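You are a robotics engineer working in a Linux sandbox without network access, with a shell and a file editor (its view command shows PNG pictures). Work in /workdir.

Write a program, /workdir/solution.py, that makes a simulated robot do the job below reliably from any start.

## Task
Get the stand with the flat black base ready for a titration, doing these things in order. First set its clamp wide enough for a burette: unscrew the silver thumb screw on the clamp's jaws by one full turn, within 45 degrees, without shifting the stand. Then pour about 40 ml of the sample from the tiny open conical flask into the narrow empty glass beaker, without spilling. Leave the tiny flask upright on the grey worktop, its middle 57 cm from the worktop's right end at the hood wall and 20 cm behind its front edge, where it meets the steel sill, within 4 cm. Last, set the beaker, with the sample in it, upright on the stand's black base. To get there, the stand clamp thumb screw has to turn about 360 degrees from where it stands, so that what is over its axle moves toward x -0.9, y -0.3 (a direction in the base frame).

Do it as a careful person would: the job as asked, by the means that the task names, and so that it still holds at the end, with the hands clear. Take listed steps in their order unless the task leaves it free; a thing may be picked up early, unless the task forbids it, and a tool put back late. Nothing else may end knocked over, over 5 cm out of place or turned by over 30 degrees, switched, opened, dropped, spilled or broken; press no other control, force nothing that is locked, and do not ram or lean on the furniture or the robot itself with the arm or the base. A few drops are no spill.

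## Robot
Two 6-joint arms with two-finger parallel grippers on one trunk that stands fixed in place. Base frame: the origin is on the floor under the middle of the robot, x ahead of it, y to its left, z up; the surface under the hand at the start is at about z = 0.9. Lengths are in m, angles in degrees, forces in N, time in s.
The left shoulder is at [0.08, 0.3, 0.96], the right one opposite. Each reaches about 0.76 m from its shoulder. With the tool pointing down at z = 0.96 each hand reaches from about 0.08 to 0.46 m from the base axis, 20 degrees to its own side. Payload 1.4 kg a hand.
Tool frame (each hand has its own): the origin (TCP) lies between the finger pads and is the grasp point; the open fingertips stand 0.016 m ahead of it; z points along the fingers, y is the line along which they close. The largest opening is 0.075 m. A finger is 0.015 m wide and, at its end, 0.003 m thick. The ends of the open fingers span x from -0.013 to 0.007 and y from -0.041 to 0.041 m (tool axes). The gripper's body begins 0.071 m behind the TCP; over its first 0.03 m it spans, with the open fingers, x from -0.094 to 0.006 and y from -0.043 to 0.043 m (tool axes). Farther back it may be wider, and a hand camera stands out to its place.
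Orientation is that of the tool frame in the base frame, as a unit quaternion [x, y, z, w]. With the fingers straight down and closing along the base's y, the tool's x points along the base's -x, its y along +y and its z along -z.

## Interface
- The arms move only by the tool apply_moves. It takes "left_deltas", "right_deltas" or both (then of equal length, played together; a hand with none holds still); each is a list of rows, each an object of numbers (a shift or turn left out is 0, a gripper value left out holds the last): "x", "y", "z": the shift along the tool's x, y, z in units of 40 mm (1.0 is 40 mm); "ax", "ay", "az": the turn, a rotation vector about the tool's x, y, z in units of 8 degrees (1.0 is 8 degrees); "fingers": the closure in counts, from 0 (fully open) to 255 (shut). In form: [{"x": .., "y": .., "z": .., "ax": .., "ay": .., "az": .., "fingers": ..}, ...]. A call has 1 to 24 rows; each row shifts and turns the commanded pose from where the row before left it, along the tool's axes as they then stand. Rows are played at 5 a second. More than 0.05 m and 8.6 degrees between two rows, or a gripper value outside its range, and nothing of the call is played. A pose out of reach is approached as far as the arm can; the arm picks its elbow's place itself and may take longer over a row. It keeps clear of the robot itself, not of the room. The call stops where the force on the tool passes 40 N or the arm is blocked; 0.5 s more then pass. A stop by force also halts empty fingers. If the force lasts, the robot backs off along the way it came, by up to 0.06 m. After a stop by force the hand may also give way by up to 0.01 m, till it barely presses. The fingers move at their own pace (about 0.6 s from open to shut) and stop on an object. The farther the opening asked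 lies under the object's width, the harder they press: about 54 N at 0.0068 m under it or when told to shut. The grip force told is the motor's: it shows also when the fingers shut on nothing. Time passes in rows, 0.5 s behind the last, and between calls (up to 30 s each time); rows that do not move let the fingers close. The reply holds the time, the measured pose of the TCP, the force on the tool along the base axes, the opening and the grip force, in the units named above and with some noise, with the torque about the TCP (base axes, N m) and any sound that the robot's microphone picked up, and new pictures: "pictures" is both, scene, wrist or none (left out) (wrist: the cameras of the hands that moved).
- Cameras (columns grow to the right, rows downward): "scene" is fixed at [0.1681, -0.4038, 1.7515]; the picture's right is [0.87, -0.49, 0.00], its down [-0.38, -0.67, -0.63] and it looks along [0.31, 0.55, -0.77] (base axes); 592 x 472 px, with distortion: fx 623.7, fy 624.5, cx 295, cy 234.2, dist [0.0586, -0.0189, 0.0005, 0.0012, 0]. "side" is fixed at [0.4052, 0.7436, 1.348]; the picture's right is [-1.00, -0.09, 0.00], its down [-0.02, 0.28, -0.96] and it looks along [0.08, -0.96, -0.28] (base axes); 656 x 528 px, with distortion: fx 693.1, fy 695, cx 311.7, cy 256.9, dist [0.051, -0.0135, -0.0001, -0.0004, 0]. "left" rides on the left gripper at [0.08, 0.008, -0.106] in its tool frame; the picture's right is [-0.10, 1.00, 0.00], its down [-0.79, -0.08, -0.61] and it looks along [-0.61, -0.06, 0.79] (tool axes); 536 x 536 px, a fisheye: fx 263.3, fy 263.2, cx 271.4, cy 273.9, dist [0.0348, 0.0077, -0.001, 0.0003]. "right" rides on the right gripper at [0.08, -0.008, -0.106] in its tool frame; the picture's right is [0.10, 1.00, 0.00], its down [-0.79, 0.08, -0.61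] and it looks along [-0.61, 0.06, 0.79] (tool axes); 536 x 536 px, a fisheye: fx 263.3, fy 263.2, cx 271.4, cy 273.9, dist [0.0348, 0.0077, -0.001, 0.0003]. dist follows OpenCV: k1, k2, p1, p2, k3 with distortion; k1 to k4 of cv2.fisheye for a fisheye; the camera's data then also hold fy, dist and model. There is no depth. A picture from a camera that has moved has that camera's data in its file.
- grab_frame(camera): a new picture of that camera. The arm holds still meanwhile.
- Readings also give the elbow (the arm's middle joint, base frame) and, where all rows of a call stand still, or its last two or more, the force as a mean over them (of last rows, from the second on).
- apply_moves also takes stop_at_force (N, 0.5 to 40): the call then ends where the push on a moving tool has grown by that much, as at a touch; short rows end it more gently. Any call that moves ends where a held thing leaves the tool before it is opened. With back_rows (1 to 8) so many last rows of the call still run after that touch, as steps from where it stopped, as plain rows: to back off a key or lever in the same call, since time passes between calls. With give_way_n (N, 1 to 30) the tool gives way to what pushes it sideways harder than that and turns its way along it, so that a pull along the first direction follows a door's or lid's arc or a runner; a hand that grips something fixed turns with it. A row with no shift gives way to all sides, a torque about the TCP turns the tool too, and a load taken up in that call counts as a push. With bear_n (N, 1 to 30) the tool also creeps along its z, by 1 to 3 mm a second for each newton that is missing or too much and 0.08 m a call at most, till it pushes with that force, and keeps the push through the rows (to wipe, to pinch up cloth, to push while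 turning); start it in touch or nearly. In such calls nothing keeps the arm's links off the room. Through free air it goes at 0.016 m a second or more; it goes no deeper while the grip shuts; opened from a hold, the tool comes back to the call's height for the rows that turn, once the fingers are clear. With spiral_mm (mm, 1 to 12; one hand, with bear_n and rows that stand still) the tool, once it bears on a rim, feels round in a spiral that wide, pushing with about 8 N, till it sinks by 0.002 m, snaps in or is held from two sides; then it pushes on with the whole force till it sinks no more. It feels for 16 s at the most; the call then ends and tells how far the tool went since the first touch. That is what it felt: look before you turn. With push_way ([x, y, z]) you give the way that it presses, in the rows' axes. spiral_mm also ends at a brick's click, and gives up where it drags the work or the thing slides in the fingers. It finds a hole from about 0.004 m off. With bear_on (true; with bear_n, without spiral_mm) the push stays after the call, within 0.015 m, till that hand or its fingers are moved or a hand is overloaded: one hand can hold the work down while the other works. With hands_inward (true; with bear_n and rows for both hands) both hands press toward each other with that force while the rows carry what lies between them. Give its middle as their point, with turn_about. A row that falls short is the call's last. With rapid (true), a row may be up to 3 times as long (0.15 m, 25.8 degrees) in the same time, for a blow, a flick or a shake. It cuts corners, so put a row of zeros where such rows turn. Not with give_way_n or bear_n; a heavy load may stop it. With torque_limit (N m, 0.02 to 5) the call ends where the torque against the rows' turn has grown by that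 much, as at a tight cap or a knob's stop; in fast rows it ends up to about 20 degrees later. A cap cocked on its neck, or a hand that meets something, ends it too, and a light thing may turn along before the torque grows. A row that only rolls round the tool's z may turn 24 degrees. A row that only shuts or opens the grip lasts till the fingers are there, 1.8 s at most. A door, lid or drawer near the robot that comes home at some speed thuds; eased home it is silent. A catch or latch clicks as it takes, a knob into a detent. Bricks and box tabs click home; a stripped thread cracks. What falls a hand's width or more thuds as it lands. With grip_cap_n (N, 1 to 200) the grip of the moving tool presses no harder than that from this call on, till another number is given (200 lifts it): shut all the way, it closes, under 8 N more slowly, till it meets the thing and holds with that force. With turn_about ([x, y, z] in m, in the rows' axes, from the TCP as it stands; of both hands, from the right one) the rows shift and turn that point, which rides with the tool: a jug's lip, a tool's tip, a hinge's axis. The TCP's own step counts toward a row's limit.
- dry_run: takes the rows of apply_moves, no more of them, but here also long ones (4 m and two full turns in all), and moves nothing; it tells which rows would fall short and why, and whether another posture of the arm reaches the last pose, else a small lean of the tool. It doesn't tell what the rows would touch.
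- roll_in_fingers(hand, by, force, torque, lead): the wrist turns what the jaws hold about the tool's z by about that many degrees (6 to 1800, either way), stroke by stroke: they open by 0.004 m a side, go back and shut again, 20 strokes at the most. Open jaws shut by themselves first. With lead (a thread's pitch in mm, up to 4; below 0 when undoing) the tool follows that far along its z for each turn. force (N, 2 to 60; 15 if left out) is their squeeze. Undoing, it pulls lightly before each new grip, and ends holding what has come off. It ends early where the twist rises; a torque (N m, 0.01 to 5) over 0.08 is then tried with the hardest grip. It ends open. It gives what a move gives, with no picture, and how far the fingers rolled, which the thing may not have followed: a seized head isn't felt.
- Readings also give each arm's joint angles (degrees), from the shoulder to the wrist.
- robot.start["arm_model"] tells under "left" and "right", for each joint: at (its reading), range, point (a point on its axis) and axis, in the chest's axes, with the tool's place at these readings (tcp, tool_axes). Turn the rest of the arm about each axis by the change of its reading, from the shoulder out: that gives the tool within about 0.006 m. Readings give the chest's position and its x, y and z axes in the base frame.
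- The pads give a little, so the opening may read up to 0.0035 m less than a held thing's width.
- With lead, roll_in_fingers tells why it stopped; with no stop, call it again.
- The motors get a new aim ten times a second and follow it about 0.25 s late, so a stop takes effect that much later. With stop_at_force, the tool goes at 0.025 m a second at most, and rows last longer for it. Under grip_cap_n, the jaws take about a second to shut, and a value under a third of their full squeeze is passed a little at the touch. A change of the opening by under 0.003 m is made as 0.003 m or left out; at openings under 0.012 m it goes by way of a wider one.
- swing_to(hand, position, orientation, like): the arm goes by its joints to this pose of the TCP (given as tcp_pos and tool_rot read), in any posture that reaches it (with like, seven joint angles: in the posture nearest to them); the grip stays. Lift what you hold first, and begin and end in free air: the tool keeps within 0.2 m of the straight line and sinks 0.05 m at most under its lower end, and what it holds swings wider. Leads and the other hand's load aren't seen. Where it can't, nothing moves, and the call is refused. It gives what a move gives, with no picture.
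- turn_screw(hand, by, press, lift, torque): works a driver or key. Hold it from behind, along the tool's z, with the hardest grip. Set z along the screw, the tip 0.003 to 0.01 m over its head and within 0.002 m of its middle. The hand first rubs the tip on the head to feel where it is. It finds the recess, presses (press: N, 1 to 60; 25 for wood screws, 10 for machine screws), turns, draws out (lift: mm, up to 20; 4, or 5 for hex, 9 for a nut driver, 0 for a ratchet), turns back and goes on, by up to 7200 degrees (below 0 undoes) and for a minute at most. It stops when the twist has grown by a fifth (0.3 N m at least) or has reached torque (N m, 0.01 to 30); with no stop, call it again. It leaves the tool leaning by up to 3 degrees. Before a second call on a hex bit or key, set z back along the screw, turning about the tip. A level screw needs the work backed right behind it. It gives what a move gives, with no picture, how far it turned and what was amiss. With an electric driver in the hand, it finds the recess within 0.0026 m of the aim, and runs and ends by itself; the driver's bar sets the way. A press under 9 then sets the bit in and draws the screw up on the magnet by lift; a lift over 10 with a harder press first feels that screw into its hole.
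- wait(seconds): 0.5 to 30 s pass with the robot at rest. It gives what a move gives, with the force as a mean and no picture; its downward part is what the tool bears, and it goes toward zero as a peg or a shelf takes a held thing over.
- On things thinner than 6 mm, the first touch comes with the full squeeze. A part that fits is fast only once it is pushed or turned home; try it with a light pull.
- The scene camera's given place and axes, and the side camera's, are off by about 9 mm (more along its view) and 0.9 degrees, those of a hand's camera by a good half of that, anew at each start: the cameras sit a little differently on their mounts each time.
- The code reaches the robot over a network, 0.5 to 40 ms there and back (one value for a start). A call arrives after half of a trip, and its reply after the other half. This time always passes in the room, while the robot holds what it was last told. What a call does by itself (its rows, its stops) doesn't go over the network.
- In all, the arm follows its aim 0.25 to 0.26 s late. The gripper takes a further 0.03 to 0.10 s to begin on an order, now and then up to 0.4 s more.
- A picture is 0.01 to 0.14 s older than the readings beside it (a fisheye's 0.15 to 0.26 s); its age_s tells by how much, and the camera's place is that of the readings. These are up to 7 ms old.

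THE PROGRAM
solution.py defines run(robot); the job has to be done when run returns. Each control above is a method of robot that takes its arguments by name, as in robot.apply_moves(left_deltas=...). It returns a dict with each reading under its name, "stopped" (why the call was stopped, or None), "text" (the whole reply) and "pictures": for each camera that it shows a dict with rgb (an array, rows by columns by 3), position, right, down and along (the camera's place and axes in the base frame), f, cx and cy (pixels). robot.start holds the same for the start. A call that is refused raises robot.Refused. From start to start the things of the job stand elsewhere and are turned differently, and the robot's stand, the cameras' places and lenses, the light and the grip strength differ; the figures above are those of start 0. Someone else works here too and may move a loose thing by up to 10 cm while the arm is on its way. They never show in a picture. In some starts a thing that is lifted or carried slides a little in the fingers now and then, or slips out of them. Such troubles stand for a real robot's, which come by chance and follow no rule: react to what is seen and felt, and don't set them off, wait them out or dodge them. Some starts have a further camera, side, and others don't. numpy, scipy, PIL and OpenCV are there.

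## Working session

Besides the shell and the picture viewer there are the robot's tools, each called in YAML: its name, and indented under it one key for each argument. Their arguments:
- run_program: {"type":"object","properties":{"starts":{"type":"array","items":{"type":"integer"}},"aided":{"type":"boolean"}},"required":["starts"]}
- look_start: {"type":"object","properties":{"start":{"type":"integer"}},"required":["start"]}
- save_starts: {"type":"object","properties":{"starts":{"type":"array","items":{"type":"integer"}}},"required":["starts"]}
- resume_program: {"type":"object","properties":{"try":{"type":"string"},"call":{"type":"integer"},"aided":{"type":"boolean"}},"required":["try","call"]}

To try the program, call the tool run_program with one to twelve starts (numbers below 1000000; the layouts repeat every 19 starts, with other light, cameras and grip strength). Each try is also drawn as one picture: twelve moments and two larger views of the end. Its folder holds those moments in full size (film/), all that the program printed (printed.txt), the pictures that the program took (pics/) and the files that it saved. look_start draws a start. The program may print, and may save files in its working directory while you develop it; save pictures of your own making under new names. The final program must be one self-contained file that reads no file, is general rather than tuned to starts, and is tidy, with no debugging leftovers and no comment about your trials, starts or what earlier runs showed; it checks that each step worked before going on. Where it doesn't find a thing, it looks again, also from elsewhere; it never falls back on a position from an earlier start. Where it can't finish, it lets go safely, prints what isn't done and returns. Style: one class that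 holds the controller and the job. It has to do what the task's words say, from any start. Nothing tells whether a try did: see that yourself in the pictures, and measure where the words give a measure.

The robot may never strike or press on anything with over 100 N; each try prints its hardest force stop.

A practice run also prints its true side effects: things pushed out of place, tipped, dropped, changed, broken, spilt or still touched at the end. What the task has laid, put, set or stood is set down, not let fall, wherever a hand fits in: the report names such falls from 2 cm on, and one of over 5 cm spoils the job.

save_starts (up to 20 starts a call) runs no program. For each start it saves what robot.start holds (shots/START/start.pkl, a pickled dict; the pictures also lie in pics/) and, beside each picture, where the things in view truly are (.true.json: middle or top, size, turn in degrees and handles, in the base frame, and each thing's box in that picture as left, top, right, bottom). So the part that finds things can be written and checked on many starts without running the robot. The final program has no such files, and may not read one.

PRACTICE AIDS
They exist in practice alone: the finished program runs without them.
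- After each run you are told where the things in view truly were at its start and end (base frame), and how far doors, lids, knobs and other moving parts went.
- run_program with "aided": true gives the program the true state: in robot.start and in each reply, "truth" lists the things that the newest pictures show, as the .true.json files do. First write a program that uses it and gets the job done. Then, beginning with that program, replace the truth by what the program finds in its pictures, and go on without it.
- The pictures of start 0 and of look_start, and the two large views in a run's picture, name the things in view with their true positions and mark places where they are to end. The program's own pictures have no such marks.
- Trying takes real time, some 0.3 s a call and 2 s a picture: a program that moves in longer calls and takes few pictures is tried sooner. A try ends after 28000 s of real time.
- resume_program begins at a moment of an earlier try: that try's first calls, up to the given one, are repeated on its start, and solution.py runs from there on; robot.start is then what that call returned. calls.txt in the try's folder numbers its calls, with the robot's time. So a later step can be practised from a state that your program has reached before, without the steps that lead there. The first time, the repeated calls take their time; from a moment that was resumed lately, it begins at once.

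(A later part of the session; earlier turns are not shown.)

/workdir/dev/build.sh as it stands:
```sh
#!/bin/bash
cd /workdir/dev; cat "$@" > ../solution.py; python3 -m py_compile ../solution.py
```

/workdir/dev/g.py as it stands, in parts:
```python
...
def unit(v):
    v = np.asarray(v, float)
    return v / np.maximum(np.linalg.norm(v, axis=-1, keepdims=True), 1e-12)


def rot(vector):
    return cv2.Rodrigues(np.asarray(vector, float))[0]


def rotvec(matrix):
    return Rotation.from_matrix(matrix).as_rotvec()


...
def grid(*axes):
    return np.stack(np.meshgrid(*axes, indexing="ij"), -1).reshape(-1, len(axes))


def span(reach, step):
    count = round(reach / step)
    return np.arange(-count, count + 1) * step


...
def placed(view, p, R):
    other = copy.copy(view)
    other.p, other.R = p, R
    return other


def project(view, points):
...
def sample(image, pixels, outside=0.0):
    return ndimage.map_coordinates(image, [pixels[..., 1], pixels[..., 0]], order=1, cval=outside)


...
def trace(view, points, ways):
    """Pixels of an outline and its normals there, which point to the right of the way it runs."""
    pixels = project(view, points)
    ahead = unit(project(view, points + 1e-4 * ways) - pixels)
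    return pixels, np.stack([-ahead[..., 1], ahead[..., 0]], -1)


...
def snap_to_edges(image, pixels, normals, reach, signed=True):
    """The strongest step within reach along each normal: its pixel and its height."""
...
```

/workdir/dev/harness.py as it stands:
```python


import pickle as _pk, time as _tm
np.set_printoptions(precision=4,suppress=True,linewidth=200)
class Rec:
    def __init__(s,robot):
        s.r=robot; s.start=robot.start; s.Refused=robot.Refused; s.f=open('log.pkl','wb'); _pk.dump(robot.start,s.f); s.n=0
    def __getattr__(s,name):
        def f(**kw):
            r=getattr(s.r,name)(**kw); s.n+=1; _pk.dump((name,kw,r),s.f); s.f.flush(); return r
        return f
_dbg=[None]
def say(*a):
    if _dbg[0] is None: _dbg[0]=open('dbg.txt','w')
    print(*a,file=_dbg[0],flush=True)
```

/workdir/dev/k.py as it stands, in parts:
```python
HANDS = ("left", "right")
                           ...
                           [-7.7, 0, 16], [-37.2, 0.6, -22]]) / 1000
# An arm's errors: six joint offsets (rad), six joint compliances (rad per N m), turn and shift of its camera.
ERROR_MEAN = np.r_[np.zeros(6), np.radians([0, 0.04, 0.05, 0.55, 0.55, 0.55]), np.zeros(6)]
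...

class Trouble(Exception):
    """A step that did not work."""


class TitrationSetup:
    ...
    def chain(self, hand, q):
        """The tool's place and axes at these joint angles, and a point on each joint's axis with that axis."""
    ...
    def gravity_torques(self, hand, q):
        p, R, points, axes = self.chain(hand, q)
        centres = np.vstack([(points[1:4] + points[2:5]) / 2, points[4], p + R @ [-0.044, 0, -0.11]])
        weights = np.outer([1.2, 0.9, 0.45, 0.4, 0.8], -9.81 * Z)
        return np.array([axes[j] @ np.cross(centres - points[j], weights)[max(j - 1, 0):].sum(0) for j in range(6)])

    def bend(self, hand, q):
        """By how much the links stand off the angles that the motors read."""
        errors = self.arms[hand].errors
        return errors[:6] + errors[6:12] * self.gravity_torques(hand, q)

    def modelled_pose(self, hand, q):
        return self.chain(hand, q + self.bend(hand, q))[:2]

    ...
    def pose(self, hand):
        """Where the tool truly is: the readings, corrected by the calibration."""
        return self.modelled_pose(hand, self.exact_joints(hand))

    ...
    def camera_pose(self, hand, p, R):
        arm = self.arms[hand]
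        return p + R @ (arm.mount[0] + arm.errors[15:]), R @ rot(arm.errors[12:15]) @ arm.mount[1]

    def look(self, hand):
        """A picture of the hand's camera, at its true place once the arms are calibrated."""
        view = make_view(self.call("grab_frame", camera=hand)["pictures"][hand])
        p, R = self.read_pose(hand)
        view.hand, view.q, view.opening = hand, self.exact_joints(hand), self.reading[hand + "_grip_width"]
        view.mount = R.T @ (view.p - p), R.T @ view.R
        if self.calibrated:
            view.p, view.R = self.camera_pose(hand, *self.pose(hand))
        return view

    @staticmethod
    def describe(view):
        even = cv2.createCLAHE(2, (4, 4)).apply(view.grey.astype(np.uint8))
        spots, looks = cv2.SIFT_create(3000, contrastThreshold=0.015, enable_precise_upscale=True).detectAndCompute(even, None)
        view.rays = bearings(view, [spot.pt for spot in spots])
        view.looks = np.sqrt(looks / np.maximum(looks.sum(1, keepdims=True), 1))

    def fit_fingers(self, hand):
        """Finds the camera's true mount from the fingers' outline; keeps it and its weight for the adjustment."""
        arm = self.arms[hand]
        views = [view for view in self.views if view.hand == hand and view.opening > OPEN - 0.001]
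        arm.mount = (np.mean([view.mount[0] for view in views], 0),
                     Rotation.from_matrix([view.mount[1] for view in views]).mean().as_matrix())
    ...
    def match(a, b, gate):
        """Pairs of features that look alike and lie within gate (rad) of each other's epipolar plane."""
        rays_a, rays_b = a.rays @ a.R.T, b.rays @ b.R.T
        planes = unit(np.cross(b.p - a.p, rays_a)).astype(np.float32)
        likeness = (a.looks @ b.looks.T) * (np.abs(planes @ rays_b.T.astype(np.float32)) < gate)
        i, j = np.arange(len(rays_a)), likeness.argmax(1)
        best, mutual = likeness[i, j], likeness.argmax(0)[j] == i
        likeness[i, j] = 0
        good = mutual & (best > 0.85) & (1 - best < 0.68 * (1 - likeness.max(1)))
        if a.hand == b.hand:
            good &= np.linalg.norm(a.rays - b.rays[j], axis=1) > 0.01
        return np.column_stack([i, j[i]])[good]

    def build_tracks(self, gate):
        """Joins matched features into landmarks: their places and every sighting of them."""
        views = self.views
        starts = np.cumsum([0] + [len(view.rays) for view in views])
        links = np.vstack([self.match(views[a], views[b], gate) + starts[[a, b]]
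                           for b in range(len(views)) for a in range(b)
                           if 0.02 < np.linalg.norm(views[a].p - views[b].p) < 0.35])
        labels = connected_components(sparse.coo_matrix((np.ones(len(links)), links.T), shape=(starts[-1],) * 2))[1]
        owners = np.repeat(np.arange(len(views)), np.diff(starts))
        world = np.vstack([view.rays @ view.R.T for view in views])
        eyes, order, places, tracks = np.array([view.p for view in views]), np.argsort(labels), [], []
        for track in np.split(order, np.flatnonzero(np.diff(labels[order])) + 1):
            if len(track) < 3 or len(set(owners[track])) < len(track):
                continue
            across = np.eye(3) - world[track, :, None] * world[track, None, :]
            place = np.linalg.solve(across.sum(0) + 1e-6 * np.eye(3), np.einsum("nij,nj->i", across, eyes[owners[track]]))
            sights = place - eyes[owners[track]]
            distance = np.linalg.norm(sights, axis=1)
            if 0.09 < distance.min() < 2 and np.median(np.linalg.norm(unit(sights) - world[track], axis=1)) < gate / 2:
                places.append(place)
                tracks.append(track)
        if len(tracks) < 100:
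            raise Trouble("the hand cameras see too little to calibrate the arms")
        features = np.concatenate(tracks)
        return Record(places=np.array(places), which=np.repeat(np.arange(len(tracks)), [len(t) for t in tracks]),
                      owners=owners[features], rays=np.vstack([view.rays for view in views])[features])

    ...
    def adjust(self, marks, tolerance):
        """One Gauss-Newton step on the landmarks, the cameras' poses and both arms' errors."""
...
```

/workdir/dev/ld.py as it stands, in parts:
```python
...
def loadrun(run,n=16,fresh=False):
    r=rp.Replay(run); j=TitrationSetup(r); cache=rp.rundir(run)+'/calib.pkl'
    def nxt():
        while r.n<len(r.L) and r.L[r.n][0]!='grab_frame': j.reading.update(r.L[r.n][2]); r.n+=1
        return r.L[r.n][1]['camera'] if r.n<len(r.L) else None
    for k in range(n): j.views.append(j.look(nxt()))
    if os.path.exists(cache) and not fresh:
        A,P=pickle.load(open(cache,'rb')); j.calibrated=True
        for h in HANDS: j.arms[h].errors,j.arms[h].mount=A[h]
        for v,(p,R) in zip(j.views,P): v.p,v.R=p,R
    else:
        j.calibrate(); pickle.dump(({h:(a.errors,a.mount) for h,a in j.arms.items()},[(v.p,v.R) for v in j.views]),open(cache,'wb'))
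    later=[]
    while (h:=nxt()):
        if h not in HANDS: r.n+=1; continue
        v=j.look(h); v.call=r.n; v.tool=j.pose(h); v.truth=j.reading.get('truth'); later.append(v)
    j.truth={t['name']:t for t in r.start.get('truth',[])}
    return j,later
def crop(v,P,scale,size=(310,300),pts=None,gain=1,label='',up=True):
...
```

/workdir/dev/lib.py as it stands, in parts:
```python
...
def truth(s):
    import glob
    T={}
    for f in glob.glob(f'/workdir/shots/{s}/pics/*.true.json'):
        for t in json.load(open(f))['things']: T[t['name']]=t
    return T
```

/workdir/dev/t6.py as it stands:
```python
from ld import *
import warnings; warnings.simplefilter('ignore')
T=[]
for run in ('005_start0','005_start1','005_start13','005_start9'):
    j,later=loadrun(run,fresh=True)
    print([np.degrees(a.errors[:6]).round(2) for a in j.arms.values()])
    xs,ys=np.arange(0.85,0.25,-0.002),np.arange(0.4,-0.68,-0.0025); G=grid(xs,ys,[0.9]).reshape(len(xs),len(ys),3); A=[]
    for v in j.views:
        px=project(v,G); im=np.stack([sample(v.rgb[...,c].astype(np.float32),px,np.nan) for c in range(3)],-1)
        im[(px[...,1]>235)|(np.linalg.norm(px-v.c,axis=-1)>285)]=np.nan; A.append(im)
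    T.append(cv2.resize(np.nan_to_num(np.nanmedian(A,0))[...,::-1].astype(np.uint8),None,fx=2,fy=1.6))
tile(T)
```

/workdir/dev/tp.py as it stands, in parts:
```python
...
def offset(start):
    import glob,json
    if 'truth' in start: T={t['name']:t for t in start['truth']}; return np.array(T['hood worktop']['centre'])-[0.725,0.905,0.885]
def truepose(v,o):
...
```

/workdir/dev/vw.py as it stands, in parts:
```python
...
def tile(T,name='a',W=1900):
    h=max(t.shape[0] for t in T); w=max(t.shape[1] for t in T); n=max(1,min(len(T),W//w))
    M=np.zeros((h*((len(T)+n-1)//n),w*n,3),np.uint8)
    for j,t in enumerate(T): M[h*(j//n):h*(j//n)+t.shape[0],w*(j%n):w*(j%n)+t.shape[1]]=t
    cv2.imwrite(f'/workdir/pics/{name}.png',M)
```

View /workdir/pics/a.png

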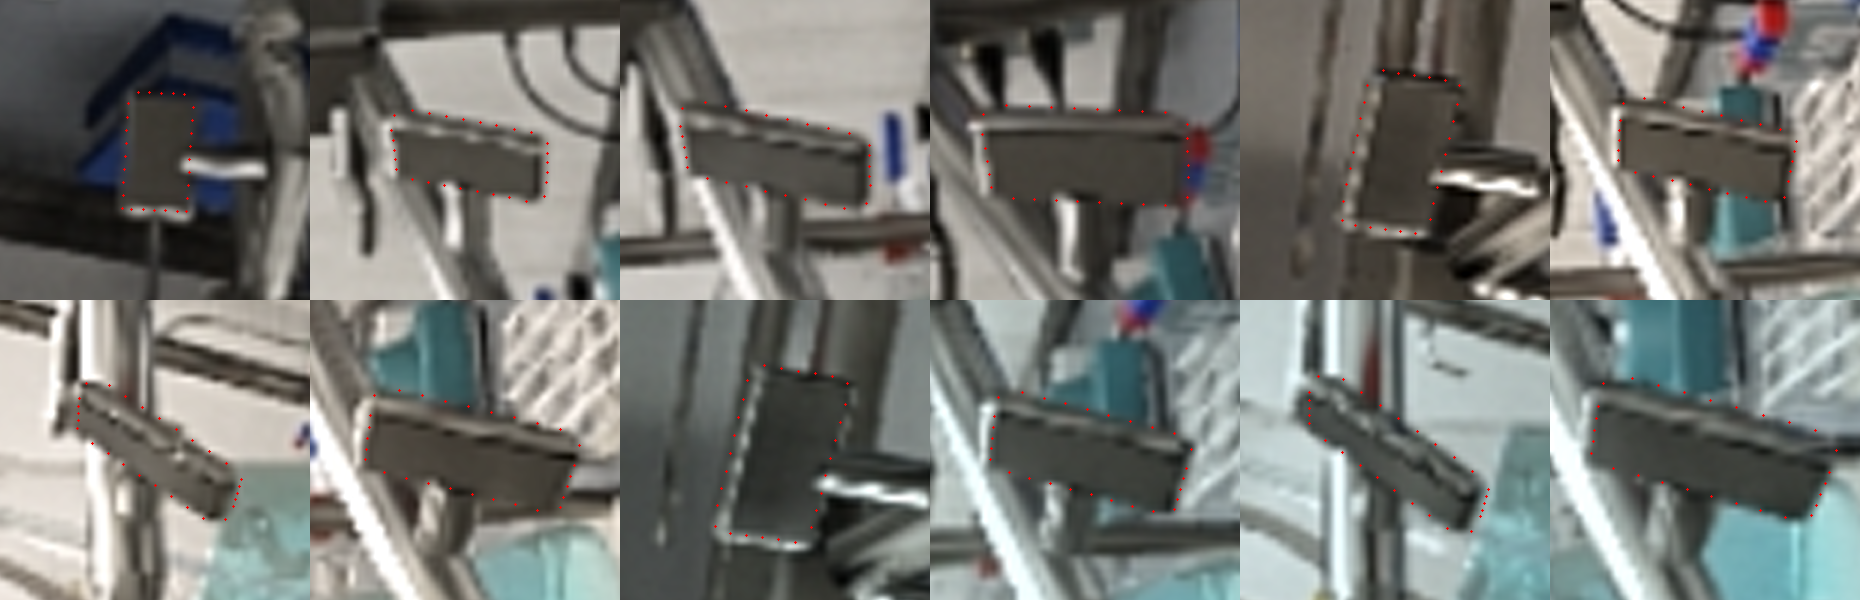

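```bash
cd /workdir/dev; export OMP_NUM_THREADS=1; python3 - <<'E'
s=open('k.py').read()
i=s.index('    def build_tracks'); 
s=s[:i]+'''    def adjust(self, pairs, tolerance):
        """One Gauss-Newton step on the cameras' poses and both arms' errors. Tells how many matches agree."""
        views, size, agreeing = self.views, 6 * len(self.views) + 36, 0
        normal, pull = np.zeros((size, size)), np.zeros(size)
        for a, b, matches in pairs:
            first, second = views[a].rays[matches[:, 0]] @ views[a].R.T, views[b].rays[matches[:, 1]] @ views[b].R.T
            base, planes = views[b].p - views[a].p, np.cross(first, second)
            scale = np.sqrt((np.cross(base, first) ** 2 + np.cross(base, second) ** 2).sum(1) + 0.05 * base @ base)
            misses, by_shift = planes @ base / scale, planes - np.outer(planes @ unit(base), unit(base))
            slope = np.hstack([np.cross(first, np.cross(second, base)), -by_shift,
                               np.cross(second, np.cross(base, first)), by_shift]) / scale[:, None]
            weights, block = 1 / (1 + (misses / tolerance) ** 2) ** 2, np.r_[6 * a:6 * a + 6, 6 * b:6 * b + 6]
            normal[np.ix_(block, block)] += slope.T @ (slope * weights[:, None]) / tolerance ** 2
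            pull[block] += slope.T @ (misses * weights) / tolerance ** 2
            agreeing += weights.sum()
        columns = {hand: slice(size - 36 + 18 * k, size - 18 + 18 * k) for k, hand in enumerate(HANDS)}
        trust = np.repeat([1 / np.radians(0.15), 1 / 0.001], 3)
        for k, view in enumerate(views):
            p, R, points, axes = self.chain(view.hand, view.q + self.bend(view.hand, view.q))
            eye, eye_axes = self.camera_pose(view.hand, p, R)
            by_joint = np.vstack([axes.T, np.cross(axes, eye - points).T])
            slope = np.zeros((6, size))
            slope[:, 6 * k:6 * k + 6] = np.eye(6)
            slope[:, columns[view.hand]] = -np.hstack([by_joint, by_joint * self.gravity_torques(view.hand, view.q),
                                                       np.kron(np.eye(2), R)])
            slope *= trust[:, None]
            normal += slope.T @ slope
            pull += slope.T @ (trust * np.r_[rotvec(view.R @ eye_axes.T), view.p - eye])
        for hand, arm in self.arms.items():
            normal[columns[hand], columns[hand]] += arm.prior_weight
            pull[columns[hand]] += arm.prior_weight @ (arm.errors - arm.prior)
        step = -np.linalg.solve(normal, pull)
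        for view, change in zip(views, step.reshape(-1, 6)):
            view.p, view.R = view.p + change[3:], rot(change[:3]) @ view.R
        for hand, arm in self.arms.items():
            arm.errors = arm.errors + step[columns[hand]]
        return agreeing

    def calibrate(self):
        """Works out the errors of both arms and their cameras from the survey's pictures."""
        views = self.views
        for hand in HANDS:
            self.fit_fingers(hand)
        for view in views:
            self.describe(view)
            view.p, view.R = self.camera_pose(view.hand, *self.modelled_pose(view.hand, view.q))
        for gate, tolerances in ((0.16, np.geomspace(0.08, 0.004, 25)), (0.02, np.geomspace(0.008, 0.003, 12))):
            pairs = [(a, b, self.match(views[a], views[b], gate)) for b in range(len(views)) for a in range(b)
                     if np.linalg.norm(views[a].p - views[b].p) > 0.02]
            for tolerance in tolerances:
                agreeing = self.adjust(pairs, tolerance)
            say(gate,sum(len(m) for *_,m in pairs),agreeing)
        if agreeing < 500:
            raise Trouble("the hand cameras see too little to calibrate the arms")
        self.calibrated = True
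'''
s=s.replace("(best > 0.85) & (1 - best < 0.68 *","(best > 0.88) & (1 - best < 0.6 *")
open('k.py','w').write(s)
E
./build.sh g.py k.py harness.py e5.py
cat > t5.py <<'E'
from ld import *
import tp
for run in sys.argv[1:]:
    t=time.time(); j,later=loadrun(run,fresh=True); o=tp.offset(j.robot.start); print(run,time.time()-t)
    for h in HANDS:
        E=[]
        for v in j.views+later:
            if v.hand!=h: continue
            if not hasattr(v,'rays'): j.describe(v)
            p,R,n=tp.truepose(v,o); pm,Rm=j.camera_pose(v.hand,*j.modelled_pose(v.hand,v.q))
            if n>60: E.append(np.r_[np.degrees(rotvec(v.R@R.T)),(v.p-p)*1000,np.degrees(rotvec(Rm@R.T)),(pm-p)*1000])
        print(h,len(E),np.mean(E,0).round(2)[:6],np.std(E,0).round(2),np.degrees(j.arms[h].errors[:6]).round(2))
E
python3 t5.py 005_start0 005_start13 005_start1 005_start9; sed -i 's/,fresh=True//' t6.py;  python3 t6.py >/dev/null
```

```text
0.16 10987 4808.16013736868
0.02 13828 6297.115972840548
005_start0 18.22582221031189
left 10 [-0.29 -0.19  0.11 -5.15 -0.54 -4.62] [0.04 0.07 0.07 0.45 1.07 1.05 0.08 0.06 0.11 0.53 1.11 1.15] [-0.05 -0.41  0.19  1.64  0.66 -1.21]
right 15 [-0.3  -0.19  0.06 -5.6   2.8  -2.56] [0.05 0.07 0.17 1.04 1.69 0.5  0.07 0.14 0.18 1.03 1.71 0.59] [ 0.26 -0.6   0.53  0.91 -0.59  2.25]
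0.16 8713 4000.746198174434
0.02 10263 5036.589091310209
005_start13 9.915831327438354
left 10 [-0.    0.1   0.04 -4.47 -4.11 -3.44] [0.06 0.09 0.1  0.62 0.65 0.66 0.09 0.08 0.14 0.6  1.   0.77] [-0.34  0.13 -0.43  2.14 -0.64 -0.59]
right 14 [-0.04 -0.26  0.07 -5.21 -1.45 -6.56] [0.08 0.12 0.12 2.14 1.36 0.69 0.1  0.12 0.15 2.16 1.44 0.73] [ 0.62 -0.42  1.39  0.1   1.05 -0.56]
0.16 12705 6101.5963922983265
0.02 16014 7914.317213052009
005_start1 18.845683097839355
left 8 [ 0.01 -0.11 -0.77  0.75 -7.42 -6.45] [0.04 0.07 0.03 1.64 1.01 1.15 0.06 0.07 0.1  1.65 1.46 0.92] [ 0.35 -0.07 -0.1   0.58 -0.41  2.44]
right 8 [ 0.1   0.02 -0.67 -5.37 -6.81 -5.12] [0.06 0.04 0.13 0.76 1.42 0.77 0.08 0.06 0.16 1.17 1.25 0.96] [-0.34 -0.56  0.55  1.25  0.36 -2.84]
0.16 10292 4991.3443627695115
0.02 13010 6340.423305390914
005_start9 12.786639213562012
left 8 [-0.06  0.3   0.03  4.29 -0.34 -7.13] [0.04 0.07 0.07 0.67 0.67 0.87 0.06 0.13 0.14 0.68 0.74 0.96] [ 0.09  0.43 -0.19 -0.12  1.01 -2.06]
right 9 [-0.03  0.2   0.06  4.12 -1.66 -8.18] [0.05 0.08 0.1  0.54 0.56 0.94 0.06 0.1  0.15 0.44 0.89 0.89] [ 0.32  0.24  0.28 -1.16 -0.17 -2.99]
```

View /workdir/pics/a.png

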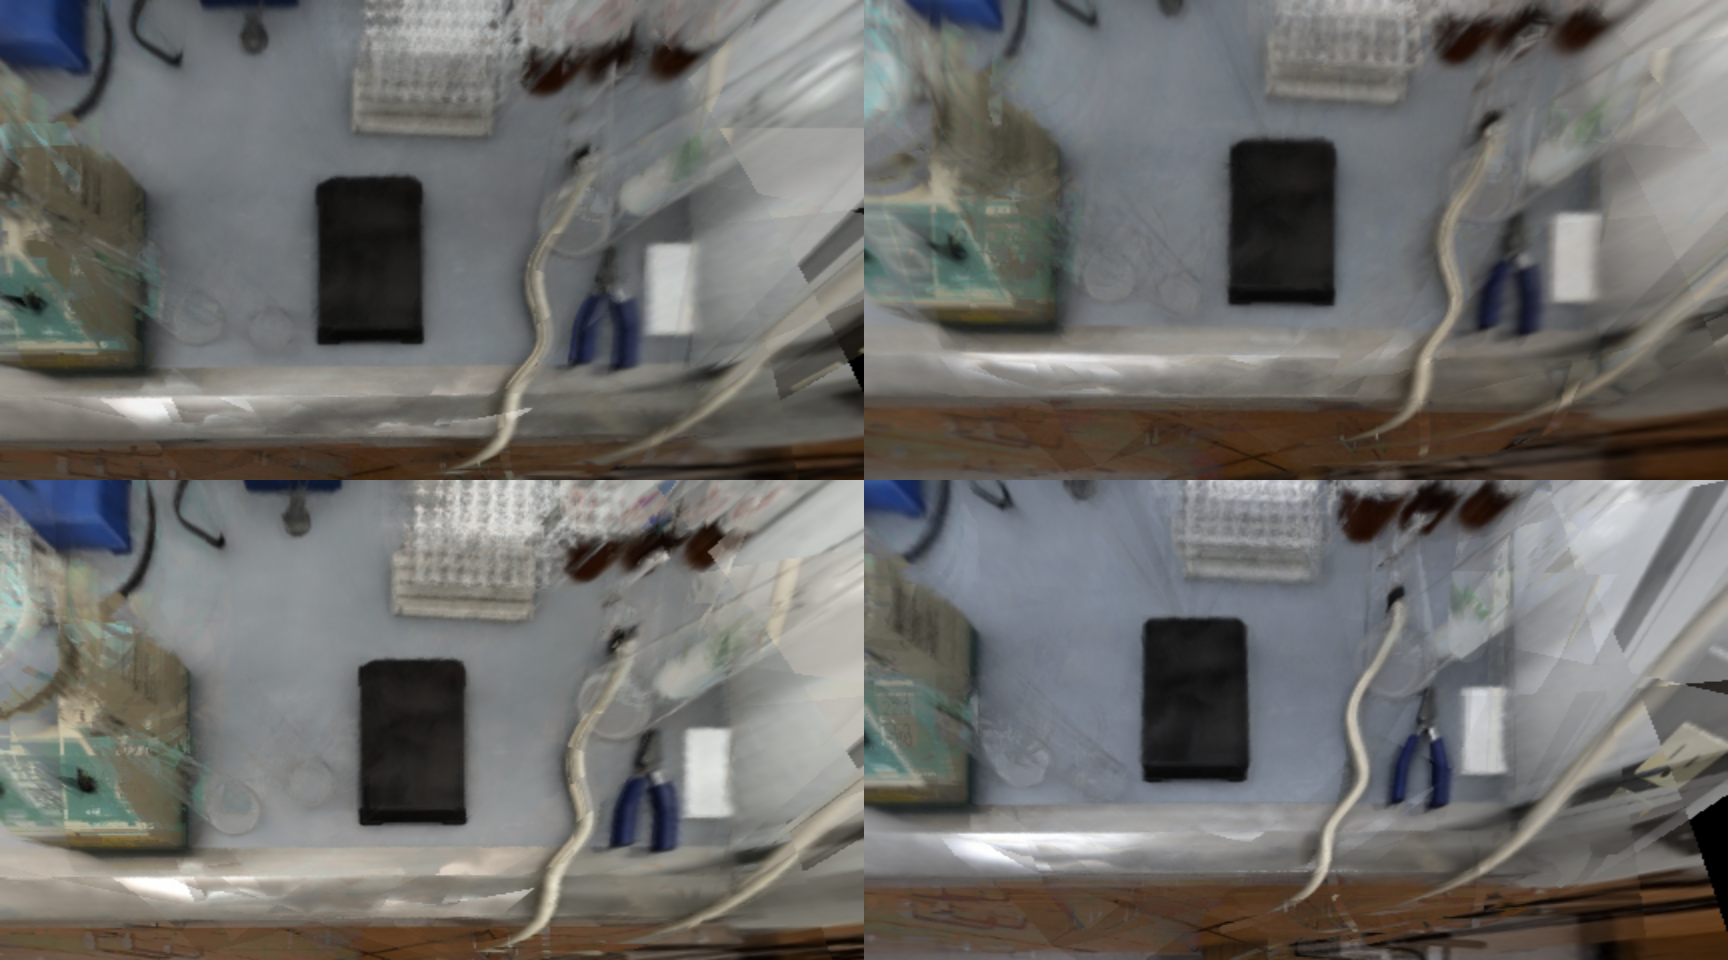

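```bash
cd /workdir/dev; export OMP_NUM_THREADS=1; python3 - <<'E'
s=open('k.py').read()
s=s.replace('''            view.p, view.R = self.camera_pose(hand, *self.pose(hand))
        return view
''','''            view.p, view.R = self.camera_pose(hand, *self.pose(hand))
            self.blank_hand(view)
        return view

    def blank_hand(self, view):
        """Marks as unknown what the hand itself hides and what lies outside the lens's circle."""
        own = placed(view, *self.camera_pose(view.hand, np.zeros(3), np.eye(3)))
        rows, columns = np.indices(view.grey.shape)
        hidden = (np.hypot(columns - view.c[0], rows - view.c[1]) > 1.13 * view.f[0]).astype(np.uint8)
        parts = [GRIPPER_BODY] + [(part + view.opening / 2 * Y) * [1, side, 1] for part in FINGER_PARTS for side in (1, -1)]
        for corners in parts:
            filled = corners[:, None, None] + np.linspace(0, 1, 6)[:, None] * (corners[:, None] - corners[:, None, None])
            cv2.fillConvexPoly(hidden, cv2.convexHull(np.int32(np.round(project(own, filled.reshape(-1, 3))))), 1)
        view.grey = np.where(cv2.dilate(hidden, np.ones((3, 3))), np.float32("nan"), view.grey)
''').replace('''        self.calibrated = True
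''','''        self.calibrated = True
        for view in views:
            self.blank_hand(view)
''').replace('''# An arm's errors''','''FINGER_PARTS = (np.array([[6, 0, 16], [6, 3, 16], [-7, 0, 16], [7, 0, -13], [7, 7, -13], [-31, 0, -13]]) / 1000,
                np.array([[7, 0, -13], [7, 7, -13], [-31, 0, -13], [7, 23, -50], [7, 0, -70], [7, 23, -70], [-90, 0, -65]]) / 1000)
GRIPPER_BODY = grid([-0.09, 0.008], [-0.045, 0.045], [-0.056, -0.16])
# An arm's errors''').replace("            say(gate,sum(len(m) for *_,m in pairs),agreeing)\n","")
open('k.py','w').write(s)
s=open('ld.py').read()
s=s.replace("v.p,v.R=p,R\n","v.p,v.R=p,R; j.blank_hand(v)\n")
open('ld.py','w').write(s)
E
cat > s.py <<'E'

    # ---- The stand and the worktop

    def top_view(self, views, xs, ys, height):
        """The colours of a level plane, as the median over the views."""
        points, layers = grid(xs, ys, [height]).reshape(len(xs), len(ys), 3), []
        for view in views:
            pixels = project(view, points)
            unknown = 0 * sample(view.grey, pixels, np.nan)
            layers.append(np.stack([sample(np.float32(band), pixels) + unknown for band in np.moveaxis(view.rgb, 2, 0)], -1))
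        return np.ma.median(np.ma.masked_invalid(layers), 0).filled(np.nan)

    @staticmethod
    def base_outline(place, eye):
        """The outline of the stand's base from the eye; place is the middle of its top and its yaw."""
        axes, points, ways = rot(place[3] * Z), [], []
        for outward, way, reach in ((X, Y, 0.036), (Y, -X, 0.07), (-X, -Y, 0.036), (-Y, X, 0.07)):
            top, foot = (place[:3] + axes @ (outward * size * [1, 1, 0] - size * Z) for size in (BASE_TOP, BASE_FOOT))
            side_shows = (eye - top) @ np.cross(axes @ way, top - foot) > 0
            points.append((foot if side_shows else top) + np.outer(np.linspace(-reach, reach, 16), axes @ way))
            ways.append(np.tile(axes @ way, (16, 1)))
        return np.vstack(points), np.vstack(ways)

    def fit_base(self, views, place, reaches=(8, 5, 3, 2)):
        """Refines the base's place by its edges. Also tells which share of them was found."""
        start, slack = place, np.array([0.02, 0.02, 0.01, 0.1])
        for reach in reaches:
            found = []
            for view in views:
                points, ways = self.base_outline(place, view.p)
                pixels, normals = trace(view, points, ways)
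                edges, heights = snap_to_edges(view.grey, pixels, normals, reach)
                local = (points - place[:3]) @ rot(place[3] * Z)
                found.append((view, local, edges, normals, np.minimum(heights / 20, 1), np.isfinite(sample(view.grey, pixels, np.nan))))

            def misses(guess):
                return np.concatenate([(guess - start) / slack] + [
                    ((project(view, guess[:3] + local @ rot(-guess[3] * Z)) - edges) * normals).sum(1) * weights
                    for view, local, edges, normals, weights, _ in found])

            place = optimize.least_squares(misses, place, loss="cauchy", x_scale=slack).x
        return place, sum(each[4].sum() for each in found) / max(sum(each[5].sum() for each in found), 30)

    def find_base(self, views):
        """Looks for a black plate of the base's size on the worktop."""
        xs, ys = np.arange(0.25, 0.9, 0.004), np.arange(-0.6, 0.5, 0.004)
        shade = np.log(np.nan_to_num(self.top_view(views, xs, ys, WORKTOP + 0.01).max(2), nan=80) + 10).astype(np.float32)
        cells, best = grid(span(0.14, 0.004), span(0.14, 0.004), [0]), (-np.inf, None)
        for yaw in np.radians(span(45, 3)):
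            beyond = (np.abs(cells @ rot(yaw * Z)) - BASE_FOOT)[:, :2].max(1).reshape(71, 71)
            inside, around = beyond < -0.004, (beyond > 0.004) & (beyond < 0.02)
            contrast = cv2.filter2D(shade, -1, around / around.sum() - inside / inside.sum())
            i, j = np.unravel_index(contrast.argmax(), contrast.shape)
            best = max(best, (contrast[i, j], [xs[i], ys[j], WORKTOP + BASE_HEIGHT, yaw]))
        place, share = self.fit_base(views, np.array(best[1]))
        say('base',best[0],place,share)
        return place if best[0] > 0.4 and share > 0.4 else None

    def find_worktop_corner(self, views):
        """Where the worktop's front edge at the sill meets its right end at the wall."""
        height = self.base[2] - BASE_HEIGHT
        xs, ys = np.arange(self.base[0] - 0.3, self.base[0] + 0.14, 0.002), np.arange(self.base[1] - 0.6, self.base[1] + 0.25, 0.002)
        colours = self.top_view(views, xs, ys, height) + 10
        blueness = ndimage.uniform_filter(np.nan_to_num(np.log(colours[..., 2] / colours[..., 0])), 2)
        self.dbg=(xs,ys,blueness,colours)
E
python3 - <<'E'
s=open('/workdir/dev/k.py').read()
s=s.replace('''

class Trouble''','''
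WORKTOP = 0.9
BASE_HEIGHT = 0.017
BASE_TOP = np.array([0.0928, 0.0585, 0.0])  # half length, half width, depth under the top
BASE_FOOT = np.array([0.099, 0.064, 0.014])


class Trouble''')
open('/workdir/dev/k.py','w').write(s)
E
./build.sh g.py k.py s.py harness.py e5.py
cat > t6.py <<'E'
from ld import *
T=[];U=[]
for run in ('005_start0','005_start1','005_start13','005_start9'):
    j,later=loadrun(run); t=time.time(); j.base=j.find_base(j.views); o=np.array(j.truth['hood worktop']['centre'])-[0.725,0.905,0.885]
    print(time.time()-t,j.base[:3]-o)
    for h in HANDS: print(h,j.fit_base([v for v in j.views if v.hand==h],j.base))
    j.find_worktop_corner(j.views); xs,ys,b,c=j.dbg
    T.append(cv2.cvtColor(np.clip(128+b[::-1,::-1]*600,0,255).astype(np.uint8),cv2.COLOR_GRAY2BGR)); T[-1]=np.vstack([T[-1],np.clip(np.nan_to_num(c[::-1,::-1,::-1])*1.3,0,255).astype(np.uint8)])
    v=j.views[12]; v.rgb=np.where(np.isnan(v.grey)[...,None],v.rgb//2+np.uint8([0,60,0]),v.rgb); U.append(crop(v,j.base[:3]+[0,0,0.06],1.3,(460,440),j.base_outline(j.base,v.p)[0],1.4))
tile(T+U)
E
time python3 t6.py
```

```text
base 1.2844697 [ 0.5193 -0.0612  0.9139  0.0067] 0.8665563804576382
0.9354391098022461 [ 0.5193 -0.0612  0.9139]
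left (array([ 0.5219, -0.0631,  0.9122,  0.0192]), np.float64(0.8560662950788226))
right (array([ 0.519 , -0.0612,  0.914 ,  0.0047]), np.float64(0.9214799086935018))
base 1.2386646 [ 0.5701 -0.1218  0.9104 -0.0091] 0.8848418353812979
0.5206704139709473 [ 0.5201 -0.0718  0.9104]
left (array([ 0.5733, -0.123 ,  0.909 ,  0.0011]), np.float64(0.8873135153316122))
right (array([ 0.5688, -0.1222,  0.9116, -0.0104]), np.float64(0.9228629639218051))
base 1.2326508 [ 0.5192 -0.1144  0.9118  0.0066] 0.8684968332405345
0.515418291091919 [ 0.5192 -0.0644  0.9118]
left (array([ 0.5213, -0.1166,  0.9105,  0.0266]), np.float64(0.8684753279567036))
right (array([ 0.5191, -0.1142,  0.9116,  0.003 ]), np.float64(0.8996655487127325))
base 1.2900116 [ 0.5782 -0.0123  0.9059  0.0028] 0.8380361905661963
0.8122351169586182 [ 0.5282 -0.0623  0.9059]
left (array([ 0.5779, -0.012 ,  0.9062,  0.0175]), np.float64(0.824482930064713))
right (array([ 0.5796, -0.0118,  0.9051, -0.0074]), np.float64(0.8869682180470434))
real	0m8.624s
user	0m6.631s
sys	0m0.585s
```

View /workdir/pics/a.png

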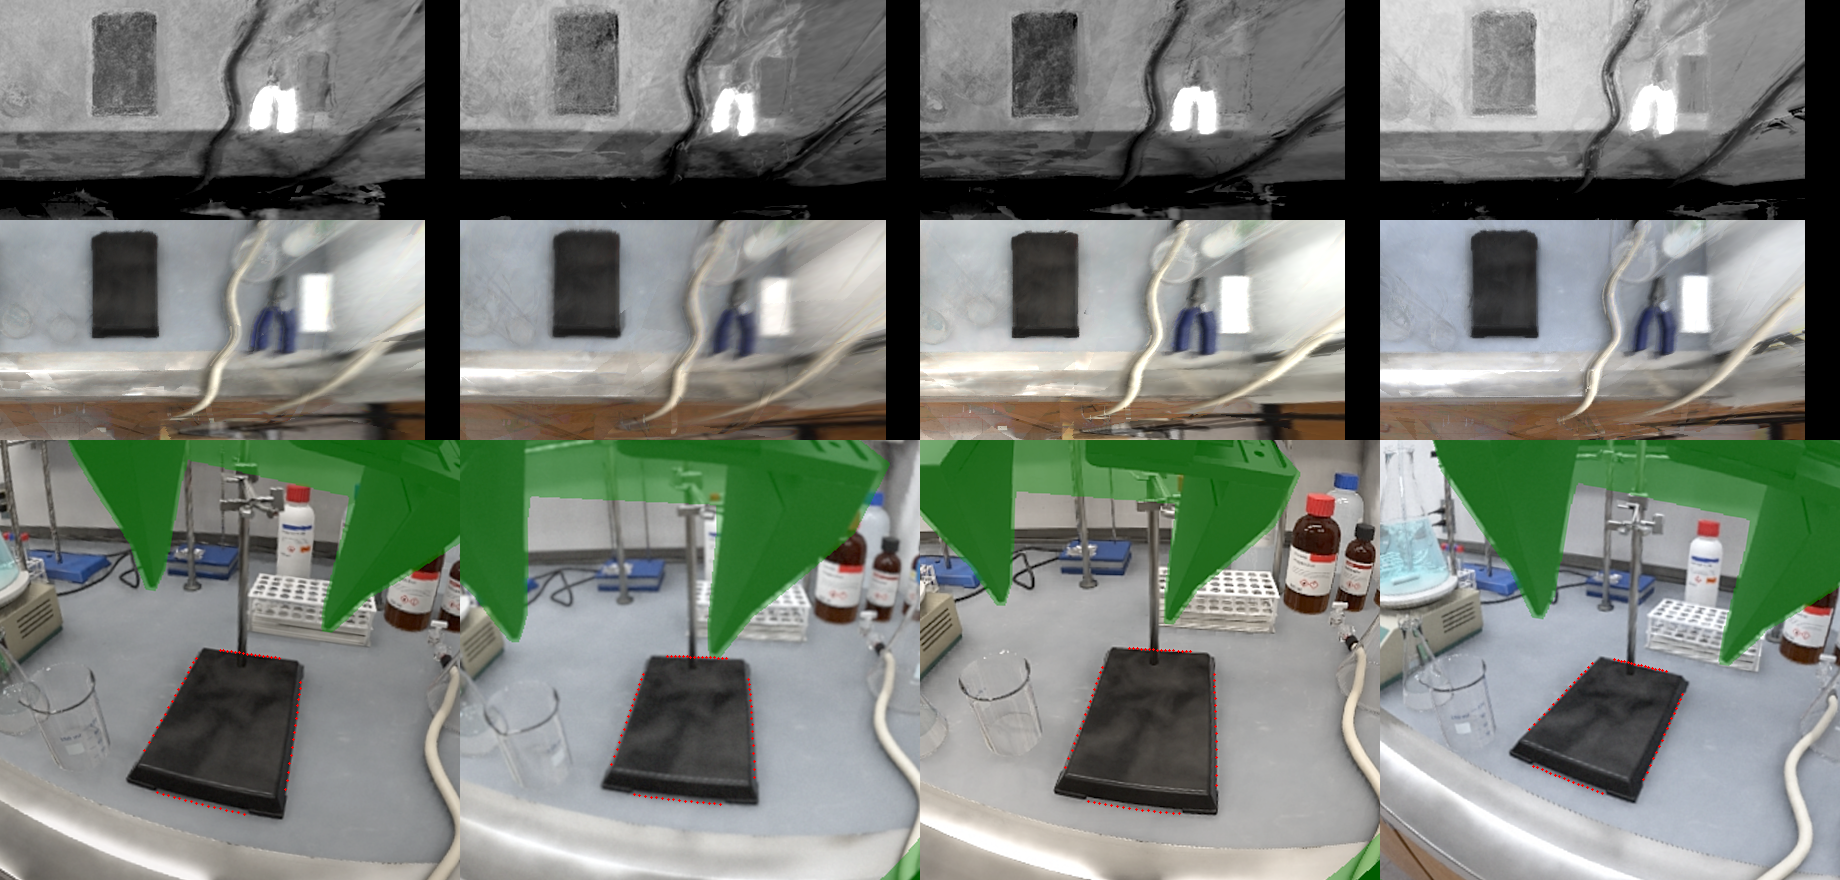

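```bash
cd /workdir/dev; export OMP_NUM_THREADS=1; cat > t7.py <<'E'
from ld import *
J=[loadrun(r) for r in ('005_start0','005_start1','005_start13','005_start9')]
S.say=lambda *a:None
pl=[j.find_base(j.views) for j,_ in J]
d=np.array([0.0928,0.0585,0.095,0.064,0.012])
def setd(d): S.BASE_TOP[:2]=d[:2]; S.BASE_FOOT[:]=d[2:]
for reach in(7,5,4,3,2):
    setd(d); obs=[]
    for k,(j,l) in enumerate(J):
        for v in j.views+l:
            px,n=trace(v,*j.base_outline(pl[k],v.p)); q,s=snap_to_edges(v.grey,px,n,reach); obs.append((k,v,q,n,np.minimum(s/20,1)))
    def f(x):
        setd(x[:5]); return np.concatenate([((project(v,J[0][0].base_outline(x[5+4*k:9+4*k],v.p)[0])-q)*n).sum(1)*s for k,v,q,n,s in obs])
    o=optimize.least_squares(f,np.r_[d,np.ravel(pl)],loss='cauchy',x_scale=0.001,max_nfev=6); d=o.x[:5]; pl=o.x[5:].reshape(-1,4)
    r=o.fun.reshape(len(obs),4,16); print(d,[np.median(np.abs(r[:,i][r[:,i]!=0])).round(2) for i in range(4)],[(r[:,i]!=0).sum() for i in range(4)])
print(pl); setd(d)
tile([crop(v,pl[k][:3],2,(460,400),j.base_outline(pl[k],v.p)[0],1.6) for k,(j,l) in enumerate(J) for v in(j.views[12],j.views[3])])
E
time python3 t7.py
```

```text
[0.0915 0.0578 0.0975 0.0641 0.0131] [np.float64(0.19), np.float64(0.4), np.float64(0.85), np.float64(0.41)] [np.int64(1315), np.int64(1234), np.int64(1152), np.int64(1193)]
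[0.0916 0.0577 0.0974 0.064  0.0131] [np.float64(0.25), np.float64(0.47), np.float64(0.79), np.float64(0.48)] [np.int64(1301), np.int64(1222), np.int64(1149), np.int64(1174)]
[0.0916 0.0577 0.0974 0.064  0.0131] [np.float64(0.24), np.float64(0.49), np.float64(0.78), np.float64(0.45)] [np.int64(1282), np.int64(1204), np.int64(1147), np.int64(1138)]
[0.0915 0.0577 0.0975 0.064  0.013 ] [np.float64(0.24), np.float64(0.32), np.float64(0.79), np.float64(0.34)] [np.int64(1261), np.int64(1180), np.int64(1128), np.int64(1106)]
[0.0914 0.0576 0.0974 0.0641 0.0128] [np.float64(0.22), np.float64(0.33), np.float64(0.6), np.float64(0.31)] [np.int64(1218), np.int64(1116), np.int64(929), np.int64(1075)]
[[ 0.5187 -0.0612  0.915   0.0038]
 [ 0.5692 -0.1214  0.9114 -0.0113]
 [ 0.5186 -0.1144  0.9127  0.0037]
 [ 0.578  -0.0123  0.9067  0.0031]]
real	0m20.505s
user	0m18.857s
sys	0m0.398s
```

View /workdir/pics/a.png

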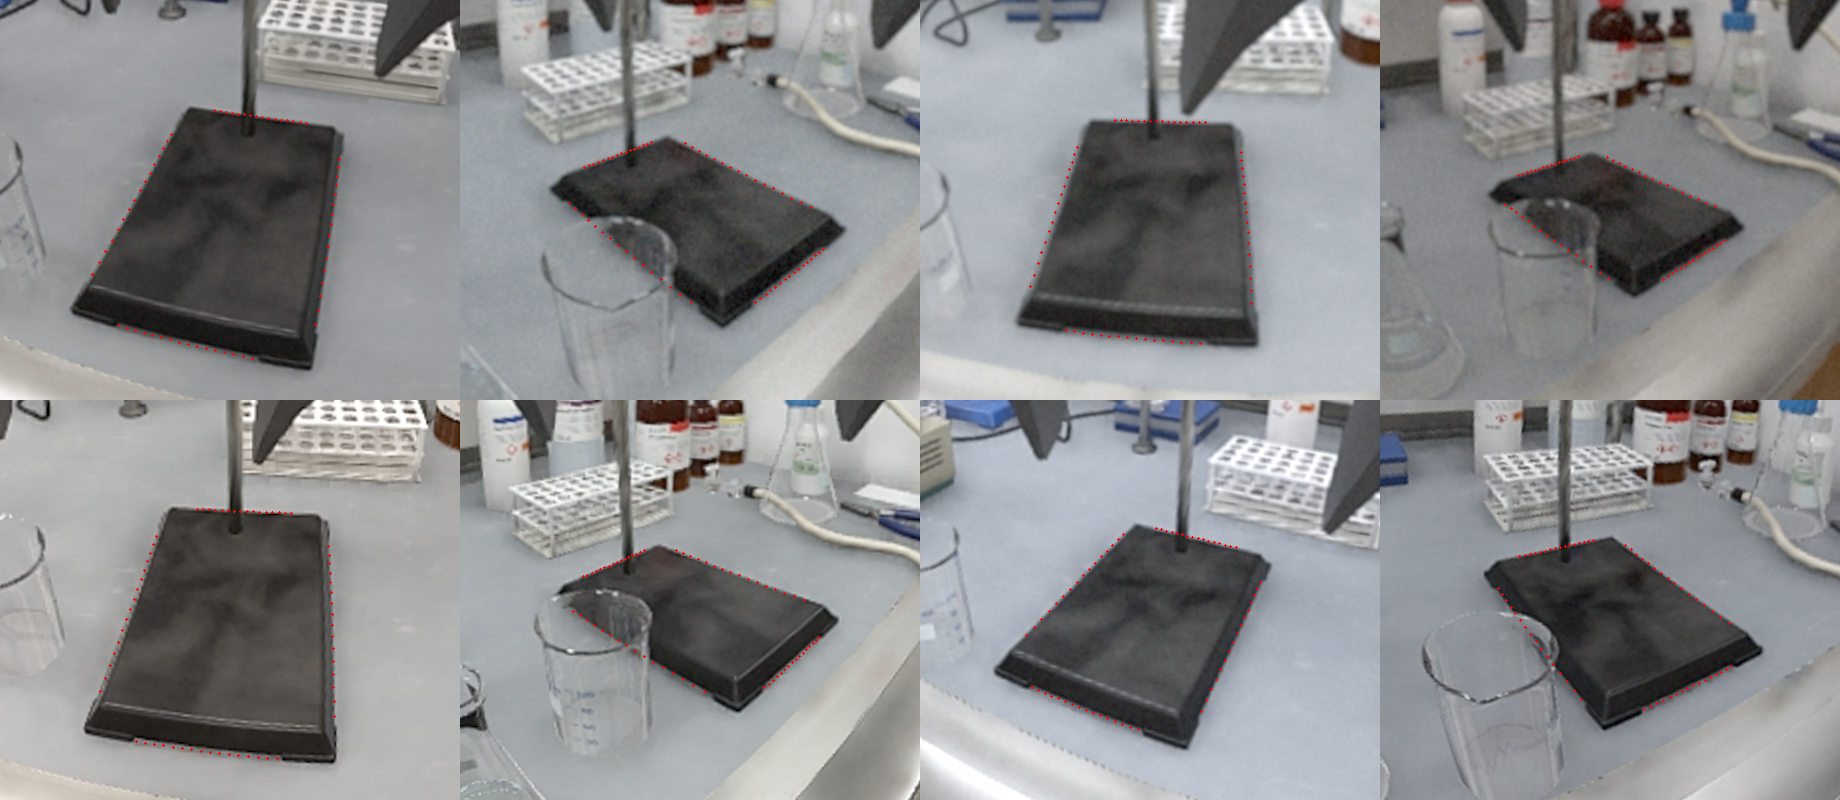

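```bash
cd /workdir/dev; export OMP_NUM_THREADS=1; sed -i 's/0.0928, 0.0585, 0.0\]/0.0915, 0.0577, 0.0]/; s/0.099, 0.064, 0.014/0.0974, 0.064, 0.013/; s/BASE_HEIGHT = 0.017/BASE_HEIGHT = 0.018/' k.py; ./build.sh g.py k.py s.py harness.py e5.py; cat > t8.py <<'E'
from ld import *
T=[]
for r in ('005_start0','005_start1','005_start13','005_start9'):
    j,l=loadrun(r); b=j.find_base(j.views); h=b[2]-0.018
    for k in (8,3): T.append(crop(j.views[k],[b[0]+0.02,b[1]-0.405,h],2.3,(460,400),None,1.2))
    ys=b[1]+np.arange(-0.6,-0.1,0.002); xs=b[0]+np.arange(-0.11,0.25,0.004); G=grid(xs,ys,[h]).reshape(len(xs),len(ys),3); A=[]
    for v in j.views:
        g=np.log(sample(v.grey,project(v,G),np.nan)+10); A.append(g[:,:-3]-g[:,3:])
    m=np.nan_to_num(np.nanmedian(A,0)); s=np.clip(m/0.1,-1,1).mean(0); o=np.argsort(-s*(s==ndimage.maximum_filter1d(s,7)))[:3]; print((ys[o]+0.003-b[1]).round(3),s[o])
    T.append(cv2.cvtColor(cv2.resize(np.clip(128+m[::-1,::-1]*500,0,255).astype(np.uint8),(460,400)),cv2.COLOR_GRAY2BGR))
tile(T,W=1400)
E
python3 t8.py 2>&1 | grep -v -i warn
```

```text
base 1.2639852 [ 0.5191 -0.0611  0.9147  0.0061] 0.8797287873083242
[-0.325 -0.215 -0.345] [0.4505 0.4029 0.3533]
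base 1.2229941 [ 0.5697 -0.1216  0.9111 -0.0117] 0.9047231183255751
[-0.323 -0.219 -0.343] [0.418  0.388  0.3519]
base 1.2188953 [ 0.5195 -0.1143  0.9124  0.0051] 0.9086844657974499
[-0.323 -0.219 -0.347] [0.4596 0.4159 0.2923]
base 1.2828203 [ 0.5785 -0.0124  0.9064  0.0024] 0.903899387668919
[-0.321 -0.217 -0.425] [0.4745 0.4242 0.3185]
```

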